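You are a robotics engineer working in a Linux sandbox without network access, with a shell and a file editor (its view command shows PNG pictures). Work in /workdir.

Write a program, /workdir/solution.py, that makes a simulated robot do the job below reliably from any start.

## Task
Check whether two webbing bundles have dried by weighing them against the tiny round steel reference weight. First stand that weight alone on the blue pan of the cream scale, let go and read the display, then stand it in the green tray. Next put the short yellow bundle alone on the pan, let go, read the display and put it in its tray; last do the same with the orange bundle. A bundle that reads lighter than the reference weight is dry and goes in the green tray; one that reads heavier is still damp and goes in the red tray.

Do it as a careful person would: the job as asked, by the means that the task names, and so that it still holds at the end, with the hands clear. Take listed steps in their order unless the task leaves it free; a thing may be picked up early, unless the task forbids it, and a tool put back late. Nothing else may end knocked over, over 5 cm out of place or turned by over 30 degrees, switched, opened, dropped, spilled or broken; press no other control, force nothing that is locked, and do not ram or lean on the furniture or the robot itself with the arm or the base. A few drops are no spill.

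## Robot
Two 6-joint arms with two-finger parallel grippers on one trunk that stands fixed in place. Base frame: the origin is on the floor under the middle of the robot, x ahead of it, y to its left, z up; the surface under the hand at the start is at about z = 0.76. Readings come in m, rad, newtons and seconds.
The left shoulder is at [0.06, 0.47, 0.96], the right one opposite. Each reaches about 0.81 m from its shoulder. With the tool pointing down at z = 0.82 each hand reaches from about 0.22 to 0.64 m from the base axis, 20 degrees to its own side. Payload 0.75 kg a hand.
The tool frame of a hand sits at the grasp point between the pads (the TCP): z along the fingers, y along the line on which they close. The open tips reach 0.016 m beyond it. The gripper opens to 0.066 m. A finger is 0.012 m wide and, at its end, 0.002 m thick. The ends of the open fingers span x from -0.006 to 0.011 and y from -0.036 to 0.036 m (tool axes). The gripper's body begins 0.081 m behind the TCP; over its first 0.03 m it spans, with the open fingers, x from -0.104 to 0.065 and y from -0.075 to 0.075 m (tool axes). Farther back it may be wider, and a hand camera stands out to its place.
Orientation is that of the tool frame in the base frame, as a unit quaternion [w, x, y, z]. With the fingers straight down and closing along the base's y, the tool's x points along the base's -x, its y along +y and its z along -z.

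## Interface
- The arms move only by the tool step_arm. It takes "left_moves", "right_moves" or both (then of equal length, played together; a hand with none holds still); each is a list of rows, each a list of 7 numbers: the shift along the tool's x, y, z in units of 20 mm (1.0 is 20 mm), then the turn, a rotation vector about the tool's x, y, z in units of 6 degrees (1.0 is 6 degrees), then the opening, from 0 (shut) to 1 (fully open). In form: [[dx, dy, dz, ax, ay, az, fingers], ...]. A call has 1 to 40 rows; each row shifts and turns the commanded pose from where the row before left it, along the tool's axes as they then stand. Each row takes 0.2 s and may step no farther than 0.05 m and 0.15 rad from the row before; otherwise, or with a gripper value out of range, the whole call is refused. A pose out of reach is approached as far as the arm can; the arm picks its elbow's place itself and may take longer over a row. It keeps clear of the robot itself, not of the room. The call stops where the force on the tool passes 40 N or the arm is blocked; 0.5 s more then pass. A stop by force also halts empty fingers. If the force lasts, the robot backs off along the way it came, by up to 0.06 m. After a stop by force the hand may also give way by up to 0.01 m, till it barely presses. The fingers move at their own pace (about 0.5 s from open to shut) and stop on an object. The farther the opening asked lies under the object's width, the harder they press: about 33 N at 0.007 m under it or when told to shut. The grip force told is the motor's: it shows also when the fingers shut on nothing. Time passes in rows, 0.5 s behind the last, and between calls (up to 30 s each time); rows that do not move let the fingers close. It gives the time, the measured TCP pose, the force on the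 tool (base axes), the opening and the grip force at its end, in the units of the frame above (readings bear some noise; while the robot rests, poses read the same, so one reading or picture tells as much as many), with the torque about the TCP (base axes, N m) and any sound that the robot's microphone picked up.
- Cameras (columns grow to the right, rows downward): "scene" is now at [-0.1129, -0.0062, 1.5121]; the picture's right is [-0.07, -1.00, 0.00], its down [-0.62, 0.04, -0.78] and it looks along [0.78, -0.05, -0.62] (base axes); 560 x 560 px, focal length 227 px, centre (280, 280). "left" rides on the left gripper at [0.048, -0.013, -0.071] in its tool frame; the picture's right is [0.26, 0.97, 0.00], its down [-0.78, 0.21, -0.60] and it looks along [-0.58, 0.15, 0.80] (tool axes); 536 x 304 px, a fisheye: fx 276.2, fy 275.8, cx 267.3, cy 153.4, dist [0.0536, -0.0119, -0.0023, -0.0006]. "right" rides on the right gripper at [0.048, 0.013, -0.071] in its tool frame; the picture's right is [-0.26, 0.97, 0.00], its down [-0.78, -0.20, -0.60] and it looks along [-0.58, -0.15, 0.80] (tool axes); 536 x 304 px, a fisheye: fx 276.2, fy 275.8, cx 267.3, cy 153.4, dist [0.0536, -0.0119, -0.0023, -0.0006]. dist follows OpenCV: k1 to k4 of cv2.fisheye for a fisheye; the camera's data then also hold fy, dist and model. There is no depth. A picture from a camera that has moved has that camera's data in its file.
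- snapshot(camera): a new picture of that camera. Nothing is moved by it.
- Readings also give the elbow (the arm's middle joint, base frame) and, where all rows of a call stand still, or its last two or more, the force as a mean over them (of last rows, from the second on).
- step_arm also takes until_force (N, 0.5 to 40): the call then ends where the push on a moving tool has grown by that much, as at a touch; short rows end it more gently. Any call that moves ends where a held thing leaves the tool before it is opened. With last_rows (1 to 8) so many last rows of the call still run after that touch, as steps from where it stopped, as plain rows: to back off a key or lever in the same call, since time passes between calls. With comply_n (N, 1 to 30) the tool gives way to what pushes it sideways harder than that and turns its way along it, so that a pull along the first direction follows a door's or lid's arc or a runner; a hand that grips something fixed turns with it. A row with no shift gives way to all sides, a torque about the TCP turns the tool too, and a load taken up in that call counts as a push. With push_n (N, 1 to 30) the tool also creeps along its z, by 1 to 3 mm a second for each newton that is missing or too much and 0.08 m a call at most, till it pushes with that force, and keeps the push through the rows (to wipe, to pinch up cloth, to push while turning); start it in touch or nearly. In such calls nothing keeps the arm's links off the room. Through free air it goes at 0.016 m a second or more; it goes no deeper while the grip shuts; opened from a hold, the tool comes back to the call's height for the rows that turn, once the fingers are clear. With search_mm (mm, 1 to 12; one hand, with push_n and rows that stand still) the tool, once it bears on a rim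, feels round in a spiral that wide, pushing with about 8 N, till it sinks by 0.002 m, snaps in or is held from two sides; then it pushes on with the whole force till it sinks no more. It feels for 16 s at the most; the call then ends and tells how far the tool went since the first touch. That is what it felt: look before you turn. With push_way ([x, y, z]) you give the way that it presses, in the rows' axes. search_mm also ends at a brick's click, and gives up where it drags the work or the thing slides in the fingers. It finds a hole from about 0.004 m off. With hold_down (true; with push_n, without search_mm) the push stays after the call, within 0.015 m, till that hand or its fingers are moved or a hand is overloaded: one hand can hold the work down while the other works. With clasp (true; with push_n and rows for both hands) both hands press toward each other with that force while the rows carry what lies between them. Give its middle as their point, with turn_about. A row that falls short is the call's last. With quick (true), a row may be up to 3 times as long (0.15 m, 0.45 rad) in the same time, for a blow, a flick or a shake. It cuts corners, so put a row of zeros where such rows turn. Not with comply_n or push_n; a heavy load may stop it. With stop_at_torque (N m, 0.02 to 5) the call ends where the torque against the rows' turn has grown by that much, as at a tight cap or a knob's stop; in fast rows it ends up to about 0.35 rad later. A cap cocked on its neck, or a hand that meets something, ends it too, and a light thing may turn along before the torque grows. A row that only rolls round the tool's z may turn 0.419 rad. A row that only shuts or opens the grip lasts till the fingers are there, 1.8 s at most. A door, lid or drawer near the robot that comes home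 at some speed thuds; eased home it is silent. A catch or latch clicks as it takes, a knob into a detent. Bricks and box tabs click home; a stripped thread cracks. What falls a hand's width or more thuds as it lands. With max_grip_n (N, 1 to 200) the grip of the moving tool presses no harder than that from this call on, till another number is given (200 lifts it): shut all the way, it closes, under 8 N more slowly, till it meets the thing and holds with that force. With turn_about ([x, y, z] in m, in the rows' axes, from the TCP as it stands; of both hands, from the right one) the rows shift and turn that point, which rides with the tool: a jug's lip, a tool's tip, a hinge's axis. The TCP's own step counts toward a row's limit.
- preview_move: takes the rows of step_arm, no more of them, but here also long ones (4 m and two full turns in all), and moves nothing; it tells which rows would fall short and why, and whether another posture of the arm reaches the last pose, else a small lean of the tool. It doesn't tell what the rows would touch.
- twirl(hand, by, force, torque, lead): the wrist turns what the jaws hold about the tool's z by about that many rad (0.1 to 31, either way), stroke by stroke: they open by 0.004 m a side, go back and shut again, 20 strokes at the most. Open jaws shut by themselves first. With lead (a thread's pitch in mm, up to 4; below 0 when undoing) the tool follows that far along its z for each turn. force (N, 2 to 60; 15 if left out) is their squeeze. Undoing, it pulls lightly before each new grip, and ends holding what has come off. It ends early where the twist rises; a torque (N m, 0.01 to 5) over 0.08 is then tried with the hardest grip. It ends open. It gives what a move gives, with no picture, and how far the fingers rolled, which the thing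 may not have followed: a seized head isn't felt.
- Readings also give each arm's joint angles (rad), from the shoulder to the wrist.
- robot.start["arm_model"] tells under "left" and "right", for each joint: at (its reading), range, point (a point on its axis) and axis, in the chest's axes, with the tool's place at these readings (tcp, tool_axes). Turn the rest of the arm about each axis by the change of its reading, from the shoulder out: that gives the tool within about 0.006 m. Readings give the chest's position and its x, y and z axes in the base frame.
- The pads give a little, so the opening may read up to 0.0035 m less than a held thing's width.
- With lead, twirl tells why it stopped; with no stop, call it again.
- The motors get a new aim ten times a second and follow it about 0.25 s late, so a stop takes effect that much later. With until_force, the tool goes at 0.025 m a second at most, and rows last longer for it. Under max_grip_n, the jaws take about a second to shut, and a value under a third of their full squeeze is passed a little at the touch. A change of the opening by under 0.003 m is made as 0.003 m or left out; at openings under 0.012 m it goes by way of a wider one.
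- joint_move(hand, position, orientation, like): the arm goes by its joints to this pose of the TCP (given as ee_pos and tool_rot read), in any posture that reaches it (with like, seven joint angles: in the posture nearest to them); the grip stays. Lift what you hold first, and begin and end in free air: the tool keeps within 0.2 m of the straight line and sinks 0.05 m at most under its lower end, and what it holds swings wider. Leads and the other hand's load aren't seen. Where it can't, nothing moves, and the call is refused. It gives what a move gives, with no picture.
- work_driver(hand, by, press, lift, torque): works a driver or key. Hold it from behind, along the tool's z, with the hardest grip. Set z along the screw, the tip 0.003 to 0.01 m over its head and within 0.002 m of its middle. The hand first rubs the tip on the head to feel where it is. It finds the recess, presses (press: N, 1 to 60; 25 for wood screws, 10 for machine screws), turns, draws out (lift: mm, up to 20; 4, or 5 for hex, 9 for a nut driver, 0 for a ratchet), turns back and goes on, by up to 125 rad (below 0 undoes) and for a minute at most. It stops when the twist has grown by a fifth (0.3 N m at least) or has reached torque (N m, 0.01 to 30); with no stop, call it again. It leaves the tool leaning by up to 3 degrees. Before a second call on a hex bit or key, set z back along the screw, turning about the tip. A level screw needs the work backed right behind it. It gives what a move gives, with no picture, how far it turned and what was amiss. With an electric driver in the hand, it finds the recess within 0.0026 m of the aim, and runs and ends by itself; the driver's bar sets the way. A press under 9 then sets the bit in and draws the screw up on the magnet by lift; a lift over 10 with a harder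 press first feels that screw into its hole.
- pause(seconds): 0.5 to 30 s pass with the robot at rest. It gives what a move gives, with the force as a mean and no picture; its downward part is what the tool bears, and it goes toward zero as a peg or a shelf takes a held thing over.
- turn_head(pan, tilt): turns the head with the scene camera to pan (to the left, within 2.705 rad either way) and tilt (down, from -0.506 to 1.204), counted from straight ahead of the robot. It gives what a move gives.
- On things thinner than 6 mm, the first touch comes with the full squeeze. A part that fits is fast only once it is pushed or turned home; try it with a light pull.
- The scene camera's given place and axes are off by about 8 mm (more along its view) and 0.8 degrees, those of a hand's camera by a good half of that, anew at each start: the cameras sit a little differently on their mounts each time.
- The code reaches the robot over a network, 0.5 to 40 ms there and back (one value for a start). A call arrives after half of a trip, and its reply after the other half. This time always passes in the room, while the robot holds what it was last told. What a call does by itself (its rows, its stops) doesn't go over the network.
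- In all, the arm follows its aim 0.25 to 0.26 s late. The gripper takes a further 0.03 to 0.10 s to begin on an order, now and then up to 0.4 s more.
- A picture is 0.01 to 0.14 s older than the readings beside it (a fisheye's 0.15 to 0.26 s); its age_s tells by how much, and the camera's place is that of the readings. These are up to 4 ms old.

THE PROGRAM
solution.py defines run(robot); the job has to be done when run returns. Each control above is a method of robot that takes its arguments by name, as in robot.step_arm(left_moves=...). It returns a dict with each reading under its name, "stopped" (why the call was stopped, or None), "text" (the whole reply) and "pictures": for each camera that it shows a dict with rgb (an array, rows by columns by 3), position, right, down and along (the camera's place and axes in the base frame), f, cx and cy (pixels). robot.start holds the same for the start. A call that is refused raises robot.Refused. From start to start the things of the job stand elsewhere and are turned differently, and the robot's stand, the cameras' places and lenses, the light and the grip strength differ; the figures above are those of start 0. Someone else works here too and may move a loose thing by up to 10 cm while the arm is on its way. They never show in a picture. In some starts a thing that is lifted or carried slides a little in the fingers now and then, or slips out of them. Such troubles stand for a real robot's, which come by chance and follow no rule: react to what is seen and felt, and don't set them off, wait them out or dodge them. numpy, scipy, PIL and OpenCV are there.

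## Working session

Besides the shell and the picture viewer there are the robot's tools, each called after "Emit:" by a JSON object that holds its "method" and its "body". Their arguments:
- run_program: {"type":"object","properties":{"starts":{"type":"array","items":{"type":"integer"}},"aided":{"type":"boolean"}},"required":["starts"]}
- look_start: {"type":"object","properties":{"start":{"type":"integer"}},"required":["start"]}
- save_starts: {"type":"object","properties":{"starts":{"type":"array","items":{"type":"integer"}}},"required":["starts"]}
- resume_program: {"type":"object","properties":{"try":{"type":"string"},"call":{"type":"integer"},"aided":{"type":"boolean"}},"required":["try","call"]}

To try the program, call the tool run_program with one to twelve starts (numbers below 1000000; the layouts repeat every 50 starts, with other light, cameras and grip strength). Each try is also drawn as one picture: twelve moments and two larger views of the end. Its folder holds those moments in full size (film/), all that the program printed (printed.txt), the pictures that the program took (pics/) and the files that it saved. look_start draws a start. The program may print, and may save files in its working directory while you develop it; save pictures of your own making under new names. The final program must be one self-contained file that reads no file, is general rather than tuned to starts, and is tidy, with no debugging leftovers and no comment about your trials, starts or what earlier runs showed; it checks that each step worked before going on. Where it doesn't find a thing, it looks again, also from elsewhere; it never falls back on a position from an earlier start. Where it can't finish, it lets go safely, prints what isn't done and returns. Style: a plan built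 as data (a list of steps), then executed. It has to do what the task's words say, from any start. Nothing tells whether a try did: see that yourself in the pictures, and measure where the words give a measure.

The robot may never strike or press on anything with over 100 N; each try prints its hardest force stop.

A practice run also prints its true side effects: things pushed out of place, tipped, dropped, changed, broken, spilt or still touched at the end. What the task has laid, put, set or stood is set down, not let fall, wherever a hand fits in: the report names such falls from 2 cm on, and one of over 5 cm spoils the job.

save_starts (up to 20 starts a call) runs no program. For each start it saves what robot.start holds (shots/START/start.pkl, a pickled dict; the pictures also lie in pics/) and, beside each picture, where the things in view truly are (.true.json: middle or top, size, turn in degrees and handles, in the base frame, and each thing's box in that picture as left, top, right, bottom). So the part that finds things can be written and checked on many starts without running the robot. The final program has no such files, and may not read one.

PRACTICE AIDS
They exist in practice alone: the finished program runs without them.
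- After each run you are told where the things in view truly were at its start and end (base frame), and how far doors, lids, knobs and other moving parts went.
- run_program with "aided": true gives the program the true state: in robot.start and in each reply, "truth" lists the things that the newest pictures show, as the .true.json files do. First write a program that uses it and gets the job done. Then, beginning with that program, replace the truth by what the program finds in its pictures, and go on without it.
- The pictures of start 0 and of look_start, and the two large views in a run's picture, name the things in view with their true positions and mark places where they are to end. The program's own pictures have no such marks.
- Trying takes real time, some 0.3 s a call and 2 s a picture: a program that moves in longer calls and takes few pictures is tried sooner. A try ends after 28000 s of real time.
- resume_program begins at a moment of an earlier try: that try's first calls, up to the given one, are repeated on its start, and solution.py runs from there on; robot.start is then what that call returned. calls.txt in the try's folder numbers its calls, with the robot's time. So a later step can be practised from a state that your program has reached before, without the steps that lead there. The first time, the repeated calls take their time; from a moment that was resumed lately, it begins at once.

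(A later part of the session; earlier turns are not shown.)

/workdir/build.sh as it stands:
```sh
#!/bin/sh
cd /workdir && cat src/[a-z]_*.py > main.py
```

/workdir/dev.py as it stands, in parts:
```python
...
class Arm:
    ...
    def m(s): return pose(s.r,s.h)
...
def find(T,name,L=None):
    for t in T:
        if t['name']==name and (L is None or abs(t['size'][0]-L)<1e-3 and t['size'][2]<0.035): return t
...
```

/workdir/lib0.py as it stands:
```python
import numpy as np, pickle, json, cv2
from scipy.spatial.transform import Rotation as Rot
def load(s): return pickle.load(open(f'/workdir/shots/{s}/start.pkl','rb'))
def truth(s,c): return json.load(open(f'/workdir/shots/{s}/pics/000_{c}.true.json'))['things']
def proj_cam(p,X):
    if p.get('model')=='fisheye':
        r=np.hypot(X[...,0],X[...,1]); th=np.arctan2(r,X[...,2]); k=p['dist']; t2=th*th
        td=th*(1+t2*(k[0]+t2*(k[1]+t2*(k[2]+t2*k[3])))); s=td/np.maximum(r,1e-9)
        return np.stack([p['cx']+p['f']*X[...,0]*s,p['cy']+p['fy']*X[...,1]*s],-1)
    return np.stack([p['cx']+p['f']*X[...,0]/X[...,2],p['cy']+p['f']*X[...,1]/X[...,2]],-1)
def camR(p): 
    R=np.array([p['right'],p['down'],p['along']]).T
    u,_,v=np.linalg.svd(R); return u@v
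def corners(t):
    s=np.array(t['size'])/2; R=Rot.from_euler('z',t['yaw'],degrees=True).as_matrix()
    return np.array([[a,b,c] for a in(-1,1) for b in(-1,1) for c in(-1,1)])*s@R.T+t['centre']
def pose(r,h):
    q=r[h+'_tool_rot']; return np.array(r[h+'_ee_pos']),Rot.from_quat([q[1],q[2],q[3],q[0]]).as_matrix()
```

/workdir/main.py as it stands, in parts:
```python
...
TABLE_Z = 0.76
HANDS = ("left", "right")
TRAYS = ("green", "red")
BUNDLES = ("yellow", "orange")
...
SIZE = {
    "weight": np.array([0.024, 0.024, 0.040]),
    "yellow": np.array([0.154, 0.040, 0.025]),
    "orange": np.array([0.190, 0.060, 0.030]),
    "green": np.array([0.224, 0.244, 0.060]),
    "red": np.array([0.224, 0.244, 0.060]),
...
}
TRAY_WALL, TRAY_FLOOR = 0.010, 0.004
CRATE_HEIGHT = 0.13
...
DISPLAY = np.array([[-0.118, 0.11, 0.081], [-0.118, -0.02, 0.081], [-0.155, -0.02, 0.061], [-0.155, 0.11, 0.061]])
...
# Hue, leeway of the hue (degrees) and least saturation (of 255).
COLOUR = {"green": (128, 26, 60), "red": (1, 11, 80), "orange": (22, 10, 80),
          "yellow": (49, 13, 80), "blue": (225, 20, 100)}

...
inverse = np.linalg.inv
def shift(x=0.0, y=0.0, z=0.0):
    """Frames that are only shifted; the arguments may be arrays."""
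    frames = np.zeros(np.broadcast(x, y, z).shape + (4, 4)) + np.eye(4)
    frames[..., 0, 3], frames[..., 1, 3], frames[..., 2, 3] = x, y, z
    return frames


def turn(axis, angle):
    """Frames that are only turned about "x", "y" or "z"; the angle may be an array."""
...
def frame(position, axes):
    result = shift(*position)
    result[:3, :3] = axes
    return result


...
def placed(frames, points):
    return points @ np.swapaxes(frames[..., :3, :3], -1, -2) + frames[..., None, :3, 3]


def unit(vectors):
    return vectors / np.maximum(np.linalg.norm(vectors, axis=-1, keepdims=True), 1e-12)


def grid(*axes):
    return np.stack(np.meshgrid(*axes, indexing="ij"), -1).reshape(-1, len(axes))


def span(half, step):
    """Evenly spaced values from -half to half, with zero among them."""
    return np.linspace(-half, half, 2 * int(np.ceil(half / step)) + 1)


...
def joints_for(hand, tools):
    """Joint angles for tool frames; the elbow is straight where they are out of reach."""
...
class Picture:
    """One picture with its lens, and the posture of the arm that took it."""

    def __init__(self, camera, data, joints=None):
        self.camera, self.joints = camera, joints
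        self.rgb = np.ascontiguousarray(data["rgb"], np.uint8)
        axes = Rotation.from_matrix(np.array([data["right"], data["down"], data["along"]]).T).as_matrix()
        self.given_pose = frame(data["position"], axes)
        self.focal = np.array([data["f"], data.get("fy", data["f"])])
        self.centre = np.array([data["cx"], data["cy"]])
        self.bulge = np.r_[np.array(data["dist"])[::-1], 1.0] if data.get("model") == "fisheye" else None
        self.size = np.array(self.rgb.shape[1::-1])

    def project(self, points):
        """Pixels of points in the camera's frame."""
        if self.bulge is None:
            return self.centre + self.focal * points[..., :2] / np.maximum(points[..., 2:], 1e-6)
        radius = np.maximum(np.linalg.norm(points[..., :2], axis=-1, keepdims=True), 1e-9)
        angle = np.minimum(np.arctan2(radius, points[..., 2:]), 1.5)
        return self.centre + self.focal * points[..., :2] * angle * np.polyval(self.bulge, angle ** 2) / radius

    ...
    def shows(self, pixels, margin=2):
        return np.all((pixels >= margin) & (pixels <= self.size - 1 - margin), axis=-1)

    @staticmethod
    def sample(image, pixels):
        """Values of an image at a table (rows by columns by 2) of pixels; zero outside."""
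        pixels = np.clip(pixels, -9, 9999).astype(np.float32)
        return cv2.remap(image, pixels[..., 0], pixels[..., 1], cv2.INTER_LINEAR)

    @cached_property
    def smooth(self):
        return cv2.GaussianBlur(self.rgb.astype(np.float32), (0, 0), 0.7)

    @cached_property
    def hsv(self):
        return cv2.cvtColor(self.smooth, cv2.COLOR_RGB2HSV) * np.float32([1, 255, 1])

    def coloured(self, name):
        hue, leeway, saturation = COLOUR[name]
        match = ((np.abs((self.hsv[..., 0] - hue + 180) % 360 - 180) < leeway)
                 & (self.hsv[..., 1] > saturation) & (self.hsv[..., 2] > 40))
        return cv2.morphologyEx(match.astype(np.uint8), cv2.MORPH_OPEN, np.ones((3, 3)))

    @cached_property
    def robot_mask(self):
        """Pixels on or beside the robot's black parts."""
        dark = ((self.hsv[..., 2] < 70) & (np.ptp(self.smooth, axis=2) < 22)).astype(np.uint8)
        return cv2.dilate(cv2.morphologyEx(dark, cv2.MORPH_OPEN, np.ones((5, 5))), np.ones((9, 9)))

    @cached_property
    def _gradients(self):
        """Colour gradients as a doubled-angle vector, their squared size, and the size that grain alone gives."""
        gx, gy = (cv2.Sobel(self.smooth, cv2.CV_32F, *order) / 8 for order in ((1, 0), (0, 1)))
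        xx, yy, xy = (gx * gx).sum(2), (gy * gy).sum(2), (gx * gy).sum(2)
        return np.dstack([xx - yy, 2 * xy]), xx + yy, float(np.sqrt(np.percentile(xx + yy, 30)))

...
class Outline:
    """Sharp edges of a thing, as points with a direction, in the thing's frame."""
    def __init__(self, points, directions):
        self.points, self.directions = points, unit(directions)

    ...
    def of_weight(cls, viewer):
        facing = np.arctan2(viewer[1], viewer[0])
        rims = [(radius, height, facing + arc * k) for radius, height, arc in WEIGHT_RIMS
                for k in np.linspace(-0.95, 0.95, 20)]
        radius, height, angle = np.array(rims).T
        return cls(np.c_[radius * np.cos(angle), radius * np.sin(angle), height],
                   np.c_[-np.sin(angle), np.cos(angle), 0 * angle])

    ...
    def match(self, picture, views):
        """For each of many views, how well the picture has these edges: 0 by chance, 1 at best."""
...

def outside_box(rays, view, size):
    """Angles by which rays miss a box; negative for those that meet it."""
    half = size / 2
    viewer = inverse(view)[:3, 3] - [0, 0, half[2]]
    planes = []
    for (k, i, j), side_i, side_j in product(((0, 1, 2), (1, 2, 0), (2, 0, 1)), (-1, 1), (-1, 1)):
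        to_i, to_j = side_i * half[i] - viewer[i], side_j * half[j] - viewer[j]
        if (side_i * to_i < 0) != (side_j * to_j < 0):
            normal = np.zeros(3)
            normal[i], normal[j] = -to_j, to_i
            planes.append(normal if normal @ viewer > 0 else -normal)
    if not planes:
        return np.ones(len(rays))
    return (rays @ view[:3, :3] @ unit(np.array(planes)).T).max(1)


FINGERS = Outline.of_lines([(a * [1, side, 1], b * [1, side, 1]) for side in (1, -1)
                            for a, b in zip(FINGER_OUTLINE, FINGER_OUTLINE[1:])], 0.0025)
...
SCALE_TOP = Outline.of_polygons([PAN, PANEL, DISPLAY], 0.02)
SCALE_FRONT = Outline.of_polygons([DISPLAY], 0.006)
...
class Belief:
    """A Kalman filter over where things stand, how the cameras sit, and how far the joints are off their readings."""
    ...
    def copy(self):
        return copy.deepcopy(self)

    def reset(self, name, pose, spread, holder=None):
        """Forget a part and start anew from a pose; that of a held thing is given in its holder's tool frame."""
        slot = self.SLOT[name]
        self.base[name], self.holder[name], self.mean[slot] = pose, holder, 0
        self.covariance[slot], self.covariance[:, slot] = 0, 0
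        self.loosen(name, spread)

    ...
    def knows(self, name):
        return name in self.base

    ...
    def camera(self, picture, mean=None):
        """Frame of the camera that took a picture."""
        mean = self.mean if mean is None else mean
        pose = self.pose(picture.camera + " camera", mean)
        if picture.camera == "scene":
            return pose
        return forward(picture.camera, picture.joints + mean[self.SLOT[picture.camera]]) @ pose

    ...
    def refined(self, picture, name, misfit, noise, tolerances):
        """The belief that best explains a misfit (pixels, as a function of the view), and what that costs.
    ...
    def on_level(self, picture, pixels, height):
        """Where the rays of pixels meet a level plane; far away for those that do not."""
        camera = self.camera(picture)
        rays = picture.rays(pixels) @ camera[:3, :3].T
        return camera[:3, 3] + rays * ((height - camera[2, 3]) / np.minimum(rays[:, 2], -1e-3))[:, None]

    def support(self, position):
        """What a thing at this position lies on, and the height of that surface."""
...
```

View /workdir/v/s.png

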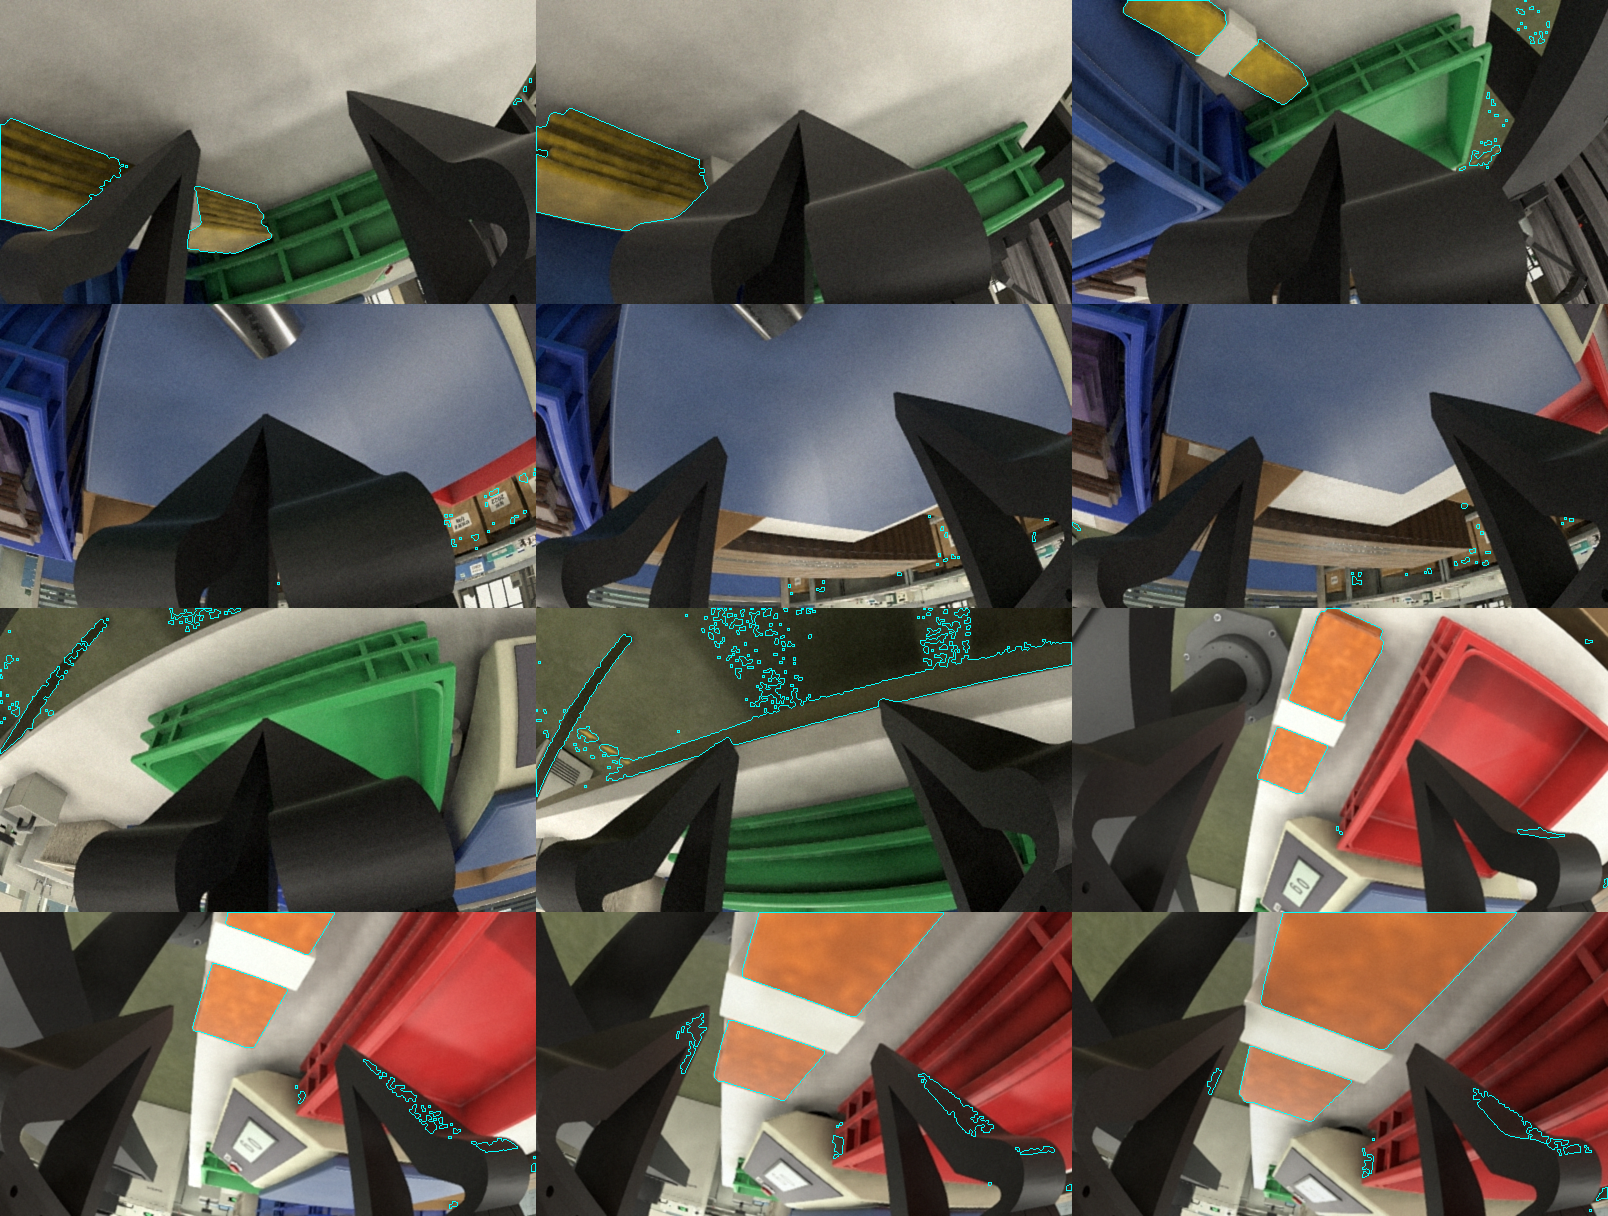

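```bash
cd /workdir && python - <<'EOF'
import re
s=open('src/c_pic.py').read()
a=s.index('    def coloured(self, name):'); b=s.index('    @cached_property\n    def _gradients')
s=s[:a]+'''    def coloured(self, name):
        """Mask of a colour, centred on the hue that its most vivid pixels have in this light."""
        hue, leeway, least_saturation = COLOUR[name]
        off = (self.hsv[..., 0] - hue + 180) % 360 - 180
        strong = (self.hsv[..., 1] > least_saturation) & (self.hsv[..., 2] > 40)
        vividness = cv2.erode(np.ptp(self.smooth, axis=2) * (strong & (np.abs(off) < leeway)), np.ones((3, 3)))
        vivid = vividness > max(0.75 * vividness.max(), 80)
        if vivid.sum() > 20:
            off = off - np.median(off[vivid])
        return cv2.morphologyEx((strong & (np.abs(off) < leeway)).astype(np.uint8), cv2.MORPH_OPEN, np.ones((3, 3)))

    def hull(self, points, margin=0):
        """Mask of the convex hull of points in the camera's frame, grown by a margin in pixels."""
        mask = np.zeros(self.rgb.shape[:2], np.uint8)
        corners = cv2.convexHull(np.round(np.clip(self.project(points), -3000, 3000)).astype(np.int32))
        return cv2.dilate(cv2.fillConvexPoly(mask, corners, 1), np.ones((2 * margin + 1,) * 2)) > 0

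'''+s[b:]
s=s.replace('''    def __init__(self, camera, data, joints=None):
        self.camera, self.joints = camera, joints''','''    def __init__(self, camera, data, joints=None, opening=None):
        self.camera, self.joints, self.opening = camera, joints, opening''')
open('src/c_pic.py','w').write(s)
s=open('src/a_head.py').read()
s=s.replace('''COLOUR = {"green": (128, 26, 60), "red": (1, 11, 80), "orange": (22, 10, 80),
          "yellow": (49, 13, 80), "blue": (225, 20, 100)}''','''COLOUR = {"green": (128, 26, 60), "red": (1, 11, 90), "orange": (21, 6.5, 95),
          "yellow": (46, 10, 85), "blue": (225, 20, 100)}''')
s=s.replace('''TRAY_WALL,''','''# The coloured box that shows of a thing: a bundle's white band stands out beyond its webbing.
SHOWN = dict(SIZE, yellow=np.array([0.154, 0.035, 0.024]), orange=np.array([0.190, 0.053, 0.029]))
TRAY_WALL,''')
s+='''# Cuts through a finger along the tool's z: z, least x, greatest x, thickness.
FINGER_CUTS = np.array([[17.6, -2, 8.5, 2], [0, -8, 12, 9], [-20, -15, 16, 17], [-40, -22, 22, 23],
                        [-55, -28, 28, 26], [-75, -30, 30, 26]]) / 1000
# Least and greatest corner of the gripper's rail, its camera and the bracket opposite.
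HAND_BLOCKS = np.array([[[-25, -75, -100], [25, 75, -75]], [[30, -35, -100], [65, 35, -70]],
                        [[-110, -35, -150], [-60, 35, -100]]]) / 1000
'''
open('src/a_head.py','w').write(s)
EOF
cat >> src/b_geom.py <<'EOF'


def box_edges(low, high, step=0.012):
    """Points along the twelve edges of a box."""
    points = grid(*(np.linspace(a, b, 2 + int((b - a) / step)) for a, b in zip(low, high)))
    return points[(np.isclose(points, low) | np.isclose(points, high)).sum(1) >= 2]


def bounds(size):
    return size * [-0.5, -0.5, 0], size * [0.5, 0.5, 1]


def finger_points(opening, side):
    """Points along the edges of one finger, in the tool frame."""
    z = np.linspace(FINGER_CUTS[0, 0], FINGER_CUTS[-1, 0], 16)
    low, high, thickness = (np.interp(-z, -FINGER_CUTS[:, 0], FINGER_CUTS[:, k]) for k in (1, 2, 3))
    return np.vstack([np.c_[x, side * (opening / 2 + y), z] for x in (low, high) for y in (0 * z, thickness)])
EOF
cat > src/e_see.py <<'EOF'


# ------------------------------------------------------------------ finding things in pictures
# Each see_... function returns an improved belief, or None if the picture does not show the thing.

WORKSPACE = np.array([[0.24, -0.78], [0.76, 0.62]])


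def in_workspace(points):
    return np.all((points[..., :2] > WORKSPACE[0]) & (points[..., :2] < WORKSPACE[1]), axis=-1)


def pixels_of(mask):
    return np.argwhere(mask)[:, ::-1].astype(float)


def behind_fingers(belief, picture):
    """Mask of what a hand camera's own fingers hide."""
    if picture.camera == "scene":
        return np.zeros(picture.rgb.shape[:2], bool)
    view = belief.view(picture, "fingers")
    left, right = (picture.hull(placed(view, finger_points(picture.opening, side)), 5) for side in (1, -1))
    return left | right


def snap_to_edges(belief, picture, name, outline, noise):
    """Refine a belief that is already within a few pixels; also gives the share of the edges that fit."""
    result = belief
    for reach in (4, 2.5, 2):
        misfit = outline.misfit(picture, result.view(picture, name), reach)
        result, _ = belief.refined(picture, name, misfit, noise, (3, 1.5, 0.8))
    return result, np.sum(np.abs(misfit(result.view(picture, name))) < 1.2) / len(outline.points)


def see_outline(belief, picture, name, outline, first_view, noise):
    """Like snap_to_edges, but pairing the edges from a view that a search has found."""
    result, view = belief, first_view
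    for reach in (4, 2.5, 2):
        misfit = outline.misfit(picture, view, reach)
        result, cost = belief.refined(picture, name, misfit, noise, (30, 4, 1.5, 0.8))
        view = result.view(picture, name)
    return result, cost, np.sum(np.abs(misfit(view)) < 1.2) / len(outline.points)


def see_fingers(belief, picture):
    """Learn how a hand camera sits from the outline of its open fingers."""
    offsets = grid(span(0.013, 0.0007), span(0.013, 0.0007), span(0.014, 0.002))
    views = shift(*offsets.T) @ belief.view(picture, "fingers")
    best = views[np.argmax(FINGERS.match(picture, views))]
    result, _, share = see_outline(belief, picture, "fingers", FINGERS, best, 0.5)
    return result if share > 0.75 else None


def find_scale(belief, picture):
    """Search the scene picture for the pan, panel and display of the scale."""
    poses = grid(np.arange(0.42, 0.66, 0.007), span(0.3, 0.007), span(0.24, 0.04))
    poses = shift(poses[:, 0], poses[:, 1], TABLE_Z) @ turn("z", poses[:, 2])
    views = inverse(belief.camera(picture)) @ poses
    best = np.argmax(SCALE_TOP.match(picture, views))
    belief = belief.copy()
    belief.reset("scale", poses[best], Belief.SHIFTED)
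    result, _, share = see_outline(belief, picture, "scale", SCALE_TOP, views[best], 0.7)
    return result if share > 0.55 else None


def see_display(belief, picture):
    offsets = grid(span(0.04, 0.002), span(0.04, 0.002), span(0.012, 0.006), span(0.12, 0.03))
    middle = shift(*DISPLAY.mean(0))
    views = belief.view(picture, "scale") @ middle @ shift(*offsets.T[:3]) @ turn("z", offsets[:, 3]) @ inverse(middle)
    best = views[np.argmax(SCALE_FRONT.match(picture, views))]
    result, _, share = see_outline(belief, picture, "scale", SCALE_FRONT, best, 1.5)
    return result if share > 0.6 else None


def fit_box(belief, picture, name, patch, hidden):
    """Fit a thing's box to the rim of a coloured patch. Gives the belief, its cost, and whether the patch suits."""
    rim = np.vstack(cv2.findContours(patch.astype(np.uint8), cv2.RETR_EXTERNAL, cv2.CHAIN_APPROX_NONE)[0])[:, 0]
    rim = rim[picture.shows(rim) & ~hidden[rim[:, 1], rim[:, 0]]]
    if len(rim) < 25:
        return belief, np.inf, False
    rays, focal = picture.rays(rim[::len(rim) // 200 + 1]), picture.focal[0]

    def misfit(view):
        return outside_box(rays, view, SHOWN[name]) * focal + 0.3

    distance = np.linalg.norm(belief.view(picture, name)[:3, 3])
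    noise = np.hypot(0.6, (0.0008 if name in BUNDLES else 0.0015) * focal / distance)
    result, cost = belief.refined(picture, name, misfit, noise, noise * np.array([30, 12, 6, 3, 2, 1.2, 1, 1]))
    view, stride = result.view(picture, name), 1 if picture.camera == "scene" else 3
    box = picture.hull(placed(view, box_edges(*bounds(SHOWN[name])))) & ~hidden
    stray = np.mean(outside_box(picture.rays(pixels_of(patch)[::stride]), view, SHOWN[name]) * focal > 2.5 * noise)
    fitting = np.mean(np.abs(misfit(view)) < 2 * noise)
    return result, cost, stray < 0.05 and fitting > 0.45 and np.sum(patch & box) > 0.4 * box.sum()


def see_box(belief, picture, name, radius=0.16):
    """Find a tray or bundle by its colour: where it is believed to be, or else within a radius of there."""
    hidden = behind_fingers(belief, picture)
    count, labels, stats, centres = cv2.connectedComponentsWithStats(picture.coloured(name) * ~hidden)
    blobs = [k for k in np.argsort(-stats[:, 4]) if k > 0 and stats[k, 4] >= 20]
    known, stays, cost_of_staying = belief.knows(name), None, np.inf
    if known:
        near = picture.hull(placed(belief.view(picture, name), box_edges(*bounds(SIZE[name]))), 12)
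        patch = np.isin(labels, [k for k in blobs if near[labels == k].mean() > 0.6])
        if patch.any():
            result, cost, suits = fit_box(belief, picture, name, patch, hidden)
            stays, cost_of_staying = (result, cost) if suits else (None, np.inf)
        if belief.holder[name] or cost_of_staying < 25:
            return stays
    level = belief.pose(name)[2, 3] if known else TABLE_Z
    places = belief.on_level(picture, centres, level + SIZE[name][2] / 2)
    blobs = [k for k in blobs if in_workspace(places[k])
             and (not known or np.linalg.norm((places[k] - belief.pose(name)[:3, 3])[:2]) < radius + SIZE[name][0] / 3)]
    best, least_cost = stays, cost_of_staying - 15
    for seed in blobs[:3]:
        patch = np.isin(labels, [k for k in blobs if np.linalg.norm(places[k] - places[seed]) < 0.75 * SIZE[name][0]
                                 and stats[k, 4] > 0.05 * stats[seed, 4]])
        for pose in box_guesses(belief, picture, name, patch, level):
            shifted = belief.copy()
            shifted.reset(name, pose, Belief.SHIFTED)
            result, cost, suits = fit_box(shifted, picture, name, patch, hidden)
            if suits and cost < least_cost:
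                best, least_cost = result, cost
    return best


def box_guesses(belief, picture, name, patch, level):
    """Rough poses of a box from the rectangle that its patch covers, taken both ways round."""
    spots = belief.on_level(picture, pixels_of(patch), level + SIZE[name][2] / 2)
    middle, _, angle = cv2.minAreaRect(spots[:, :2].astype(np.float32))
    height = TABLE_Z if name in TRAYS else belief.support(np.array(middle))[1]
    if height != level:
        spots = belief.on_level(picture, pixels_of(patch), height + SIZE[name][2] / 2)
        middle, _, angle = cv2.minAreaRect(spots[:, :2].astype(np.float32))
    return shift(*middle, height) @ turn("z", np.radians([angle, angle + 90]))


def find_crates(belief, picture):
    """Footprints (frame and size) of the blue crates in the scene picture."""
    scale = picture.hull(placed(belief.view(picture, "scale"), box_edges(*bounds(SIZE["scale"]))), 3)
    count, labels = cv2.connectedComponents(picture.coloured("blue") * ~scale)
    crates = []
    for k in range(1, count):
        spots = belief.on_level(picture, pixels_of(labels == k), TABLE_Z)
        spots = spots[in_workspace(spots), :2]
        if len(spots) > 150:
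            low, high = np.percentile(spots, [0.5, 99.5], axis=0)
            crates.append((shift(*(low + high) / 2, TABLE_Z), np.r_[high - low, CRATE_HEIGHT]))
    return crates


def weight_spots(belief, picture):
    """Places where the scene picture has a small dark glint on a plain ground, likeliest first."""
    value = picture.smooth.mean(2)
    glint = cv2.morphologyEx(value, cv2.MORPH_BLACKHAT, np.ones((9, 9)))
    glint = cv2.GaussianBlur(glint, (0, 0), 1.2) * (np.ptp(picture.smooth, axis=2) < 45)
    for name in ("scale",) + TRAYS + BUNDLES:
        if belief.knows(name):
            glint[picture.hull(placed(belief.view(picture, name), box_edges(*bounds(SIZE[name]))), 1)] = 0
    peaks = pixels_of((glint == cv2.dilate(glint, np.ones((7, 7)))) & (glint > 8))
    spots = belief.on_level(picture, peaks, TABLE_Z + 0.03)
    angles = np.linspace(0, 2 * np.pi, 16, endpoint=False)
    around = picture.sample(value, peaks[:, None] + 8 * np.c_[np.cos(angles), np.sin(angles)])
    scores = picture.sample(glint, peaks[None])[0] * np.median(around, axis=1) ** 2
    return [spots[k, :2] for k in np.argsort(-scores) if in_workspace(spots[k])]


def see_weight(belief, picture, radius=0.14):
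    """Find the upright weight by the rims of its knob and shoulder, within a radius of where it is believed to be."""
    view, held = belief.view(picture, "weight"), belief.holder["weight"]
    outline = Outline.of_weight(inverse(view)[:3, 3])
    pixel = np.linalg.norm(view[:3, 3]) / picture.focal[0]
    for reach in (0.008,) if held else (0.02, radius):
        offsets = grid(span(reach, 2 * pixel), span(reach, 2 * pixel), [0.0])
        scores = outline.match(picture, view @ shift(*offsets.T))
        rough = offsets[np.argsort(-scores)[:40], None] + grid(span(pixel, pixel), span(pixel, pixel), [0.0])
        toward = unit(inverse(view)[:3, 3])
        offsets = (rough.reshape(-1, 1, 3) + span(0.015, 0.005)[:, None] * toward).reshape(-1, 3)
        scores = outline.match(picture, view @ shift(*offsets.T))
        best = offsets[np.argmax(scores)]
        found = view @ shift(*best)
        exact = Outline.of_weight(inverse(found)[:3, 3])
        result, cost, share = see_outline(belief, picture, "weight", exact, found, 0.8)
        if not held and (cost > 25 or share < 0.5):
            shifted = belief.copy()
            shifted.reset("weight", belief.pose("weight") @ shift(*best[:2]), Belief.SHIFTED)
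            result, cost, share = see_outline(shifted, picture, "weight", exact, found, 0.8)
        DEBUG.append((reach, round(float(scores.max()), 2), round(float(cost), 1), share))
        if scores.max() > 0.4 and share >= 0.5:
            return result
    return None


DEBUG = []
EOF
./build.sh
cat > cal1.py <<'EOF'
# scale geometry from scene pictures, with the camera corrected through the true trays
from main import *
import main
from lib0 import load,truth,pose
import pickle
np.set_printoptions(suppress=True,precision=4,linewidth=200)
def scene_belief(d,T):
    p=Picture('scene',d); b=Belief(); b.reset('scene camera',p.given_pose,[.006,.006,.012,.012,.012,.012])
    for n,tn in (('green','green pass tray'),('red','red reject tray')):
        t=[t for t in T if t['name']==tn][0]['top']; b.reset(n,shift(t[0],t[1],.76),[1e-4]*6)
        r=see_box(b,p,n); print(n,r is not None); b=r or b
    t=[t for t in T if t['name']=='counting scale pan'][0]['top']; b.reset('scale',shift(t[0]-.055,t[1],.76),[1e-4]*6)
    return b,p
if __name__=='__main__':
  ims=[]
  for s in [2,3]:
    D=pickle.load(open(f'runs/007_start{s}/log.pkl','rb')); e=[e for e in D['log'] if e['kind']=='snap'][0]
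    b,p=scene_belief(e['pic'],D['start']['truth']); print(b.mean[b.SLOT['scene camera']])
    V=b.view(p,'scale'); N=np.array([-0.48,0,0.877]); U=np.array([0.877,0,0.48]); O=np.array([0.383-.525,0,0.829-.76])
    u,y=np.meshgrid(np.arange(.08,-.08,-.0004),np.arange(.18,-.18,-.0004),indexing='ij')
    im=p.sample(p.rgb,p.project(placed(V,O+u[...,None]*U+y[...,None]*[0,1,0])))
    im[::25,::5]=255; im[::5,::25]=255; ims.append(im)
    u,y=np.meshgrid(np.arange(.22,-.12,-.0008),np.arange(.36,-.36,-.0008),indexing='ij')
    im=p.sample(p.rgb,p.project(placed(V,np.dstack([u,y,0*u+.104]))))
    im[::25,::5]=255; im[::5,::25]=255; ims.append(im)
    print(find_crates(b,p), weight_spots(b,p)[:3])
  cv2.imwrite('v/m.png',np.hstack([np.vstack(ims[:2]),np.vstack(ims[2:])])[...,::-1])
EOF
python cal1.py
```

```text
green True
red True
[ 0.0013  0.0002  0.0108 -0.0104 -0.0086  0.007 ]
[(array([[ 1.    ,  0.    ,  0.    ,  0.6964],
       [ 0.    ,  1.    ,  0.    , -0.3229],
       [ 0.    ,  0.    ,  1.    ,  0.76  ],
       [ 0.    ,  0.    ,  0.    ,  1.    ]]), array([0.1219, 0.3433, 0.13  ])), (array([[ 1.    ,  0.    ,  0.    ,  0.6146],
       [ 0.    ,  1.    ,  0.    , -0.5915],
       [ 0.    ,  0.    ,  1.    ,  0.76  ],
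       [ 0.    ,  0.    ,  0.    ,  1.    ]]), array([0.1182, 0.2669, 0.13  ]))] [array([ 0.3364, -0.4811]), array([ 0.4484, -0.4847]), array([ 0.518 , -0.7712])]
green True
red True
[ 0.0045 -0.0037  0.0105  0.0034 -0.0037  0.0072]
[(array([[ 1.    ,  0.    ,  0.    ,  0.6567],
       [ 0.    ,  1.    ,  0.    , -0.4386],
       [ 0.    ,  0.    ,  1.    ,  0.76  ],
       [ 0.    ,  0.    ,  0.    ,  1.    ]]), array([0.201 , 0.5759, 0.13  ]))] [array([ 0.3495, -0.4467]), array([ 0.5215, -0.778 ]), array([ 0.7214, -0.5205])]
```

View /workdir/v/m.png

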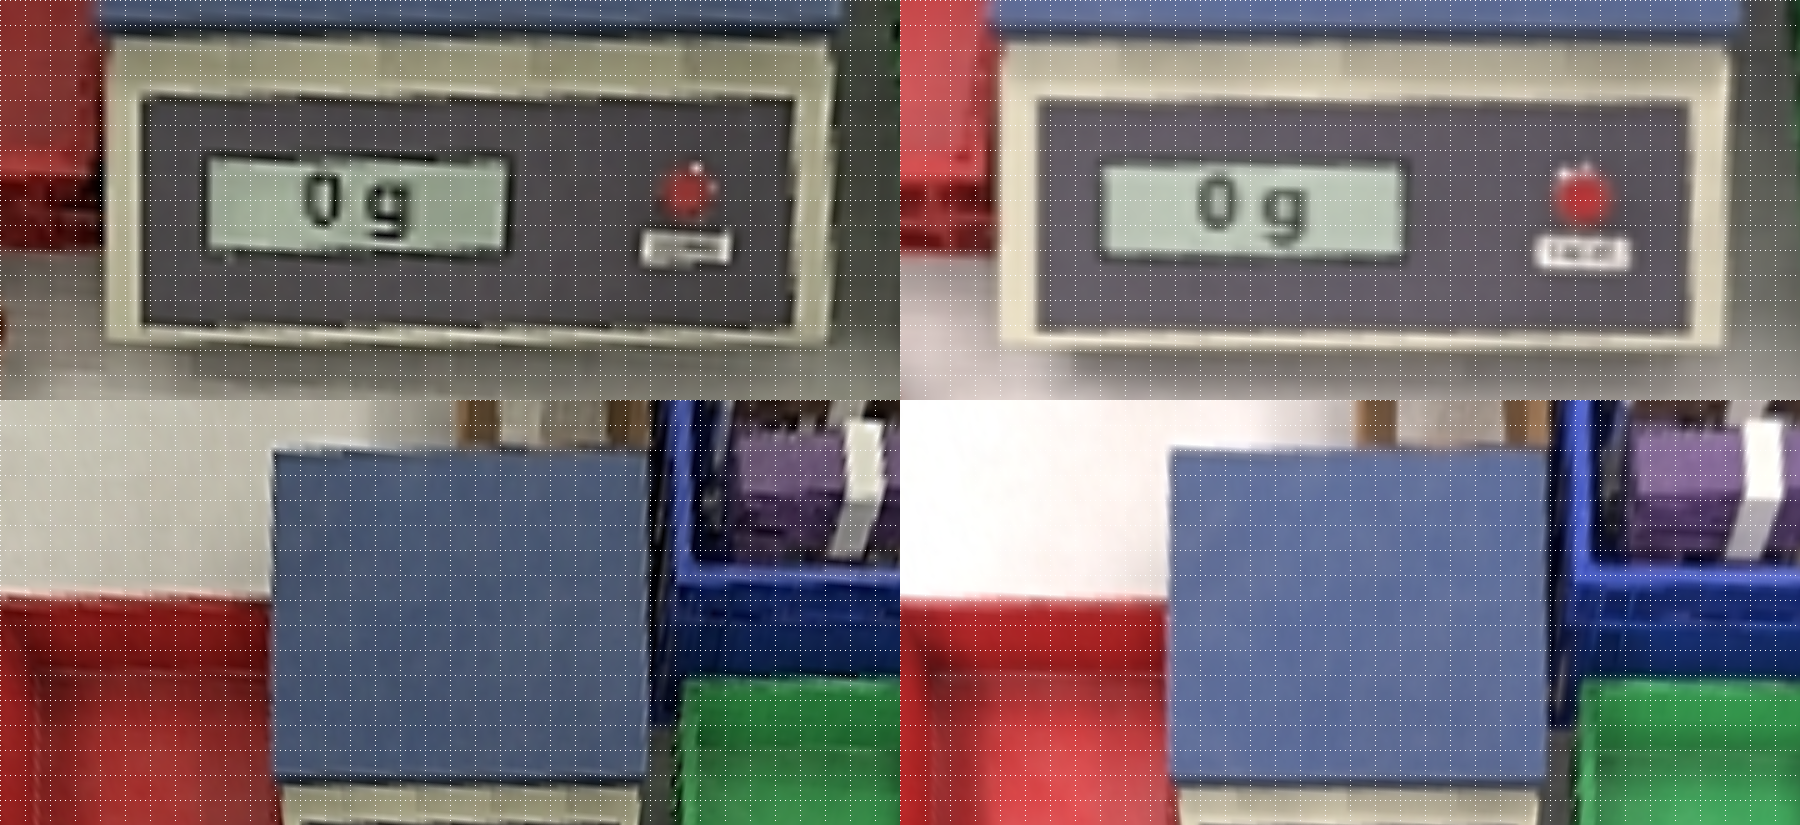

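```bash
cd /workdir && python - <<'EOF'
s=open('src/c_pic.py').read()
a=s.index('def outside_box'); b=s.index('FINGERS = ')
s=s[:a]+'''def outside_box(rays, view, corners):
    """Angles by which rays miss a box with these eight corners; negative for those that meet it."""
    seen = placed(view, corners)
    planes = unit(np.cross(seen[BOX_EDGES[:, 0]], seen[BOX_EDGES[:, 1]]))
    planes = np.vstack([planes, -planes])
    planes = planes[(planes @ seen.T).max(1) < 1e-9]
    return (rays @ planes.T).max(1) if len(planes) else np.ones(len(rays))


def box_corners(length, width, height, inset=0.0):
    """Corners of a box whose underside may be drawn in all round."""
    return np.array([[x * (length / 2 - inset * (1 - z)), y * (width / 2 - inset * (1 - z)), z * height]
                     for x, y, z in product((-1, 1), (-1, 1), (0, 1))])


BOX_EDGES = np.array([(k, k | bit) for k in range(8) for bit in (1, 2, 4) if not k & bit])
CORNERS = {name: box_corners(*shape) for name, shape in SHOWN.items()}
'''+s[b:]
open('src/c_pic.py','w').write(s)
s=open('src/a_head.py').read()
a=s.index('# The coloured box'); b=s.index('TRAY_WALL,')
s=s[:a]+'''# The coloured box that shows of a thing: a tray narrows downward, a bundle's white band is left out.
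SHOWN = {"yellow": (0.154, 0.035, 0.024), "orange": (0.190, 0.053, 0.029),
         "green": (0.224, 0.244, 0.060, 0.004), "red": (0.224, 0.244, 0.060, 0.004)}
'''+s[b:]
open('src/a_head.py','w').write(s)
s=open('src/e_see.py').read()
s=s.replace('view, SHOWN[name])','view, CORNERS[name])').replace('box_edges(*bounds(SHOWN[name]))','box_edges(CORNERS[name].min(0), CORNERS[name].max(0))')
a=s.index('def snap_to_edges'); b=s.index('def see_outline')
s=s[:a]+s[b:]
s=s.replace('"""Like snap_to_edges, but pairing the edges from a view that a search has found."""','"""Fit edges, starting from a view that a search has found. Gives the belief, its cost and the share that fits."""')
open('src/e_see.py','w').write(s)
EOF
./build.sh
cat > cal2.py <<'EOF'
from main import *
import main
from lib0 import load,truth,pose
import pickle
from dev import find
np.set_printoptions(suppress=True,precision=4,linewidth=200)
def mkpic(e):
    if e['cam']=='scene': return Picture('scene',e['pic'])
    h=e['cam']; return Picture(h,e['pic'],joints_for(h,frame(*pose(e['r'],h))),e['r'][h+'_opening'])
def base(D):
    b=Belief(); st=D['start']; T=st['truth']
    b.reset('scene camera',Picture('scene',st['pictures']['scene']).given_pose,[.006,.006,.012,.012,.012,.012])
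    for h in HANDS: b.reset(h+' camera',inverse(frame(*pose(st,h)))@Picture(h,st['pictures'][h]).given_pose,[.004,.004,.005,.006,.006,.006])
    for n,tn in (('green','green pass tray'),('red','red reject tray')):
        t=find(T,tn)['top']; b.reset(n,shift(t[0],t[1],.76),[3e-4]*6)
    t=find(T,'counting scale pan')['top']; b.reset('scale',shift(t[0]-.055,t[1],.76),[3e-4]*6)
    for n,L in (('yellow',.154),('orange',.19)):
        t=find(T,'webbing bundle',L); b.reset(n,shift(*t['centre'][:2],.76)@turn('z',np.radians(t['yaw'])),[3e-4]*5+[.006])
    t=find(T,'check weight'); b.reset('weight',shift(*t['centre'][:2],.76),[3e-4]*6)
    for h in HANDS:
        for e in D['log']:
            if e['kind']=='snap' and e['cam']==h and e['h']==h and e['r'][h+'_opening']>.065:
                r=see_fingers(b,mkpic(e)); print(h,e['tag'],None if r is None else r.mean[r.SLOT[h+' camera']]*1000)
                if r: b=r; break
    return b
def draw(b,p,names,im=None,z=2):
    im=cv2.resize(p.rgb,None,fx=z,fy=z,interpolation=cv2.INTER_CUBIC)
    for n in names:
        if n!='fingers' and not b.knows(n): continue
        V=b.view(p,n)
        if n=='fingers': P=FINGERS.points
        elif n=='weight': P=Outline.of_weight(inverse(V)[:3,3]).points
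        elif n=='scale': P=np.vstack([SCALE_TOP.points,SCALE_FRONT.points])
        else: C=CORNERS[n]; P=np.vstack([np.linspace(C[i],C[j],25) for i,j in BOX_EDGES])
        for u,v in p.project(placed(V,P)):
            if abs(u)<2000 and abs(v)<2000: cv2.circle(im,(int((u+.5)*z),int((v+.5)*z)),1,(255,0,255),-1)
    return im
def mont(ims,n,f='v/m.png'):
    ims=list(ims)
    while len(ims)%n: ims.append(ims[0]*0)
    cv2.imwrite(f,np.vstack([np.hstack(ims[i:i+n]) for i in range(0,len(ims),n)])[...,::-1])
if __name__=='__main__':
  import time
  D=pickle.load(open('runs/007_start3/log.pkl','rb')); b0=base(D); ims=[]
  for e in D['log']:
    if e['kind']=='snap' and e['tag'] in('w0','w1','w2','y0','y1','y2'):
        p=mkpic(e); b=b0; t=time.time()
        for n in ('green','yellow'):
            r=see_box(b,p,n); print(e['tag'],n,r is not None,end=' '); b=r or b
        print(time.time()-t)
        if e['tag'][0]=='w': r=see_weight(b,p); print(DEBUG); DEBUG.clear(); b=r or b
        ims.append(draw(b,p,['green','yellow','weight','fingers']))
  mont(ims,2)
EOF
python cal2.py
```

```text
left tray [-0.6822 -1.1604  0.2509  1.3418 -0.4574 -0.9975]
right tray [-2.1585 -2.6961 -1.9783  0.9017 -0.8381 -3.6332]
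w0 green True w0 yellow False 0.160844087600708
[(0.02, 0.36, 22.3, np.float64(0.575)), (0.14, 0.35, 22.0, np.float64(0.575))]
w1 green True w1 yellow False 0.1956491470336914
[(0.02, 0.54, 24.2, np.float64(0.8))]
w2 green True w2 yellow False 0.1988377571105957
[(0.02, 0.62, 2.5, np.float64(0.925))]
y0 green False y0 yellow True 0.09912300109863281
y1 green True y1 yellow True 0.16565275192260742
y2 green True y2 yellow False 0.1654529571533203
```

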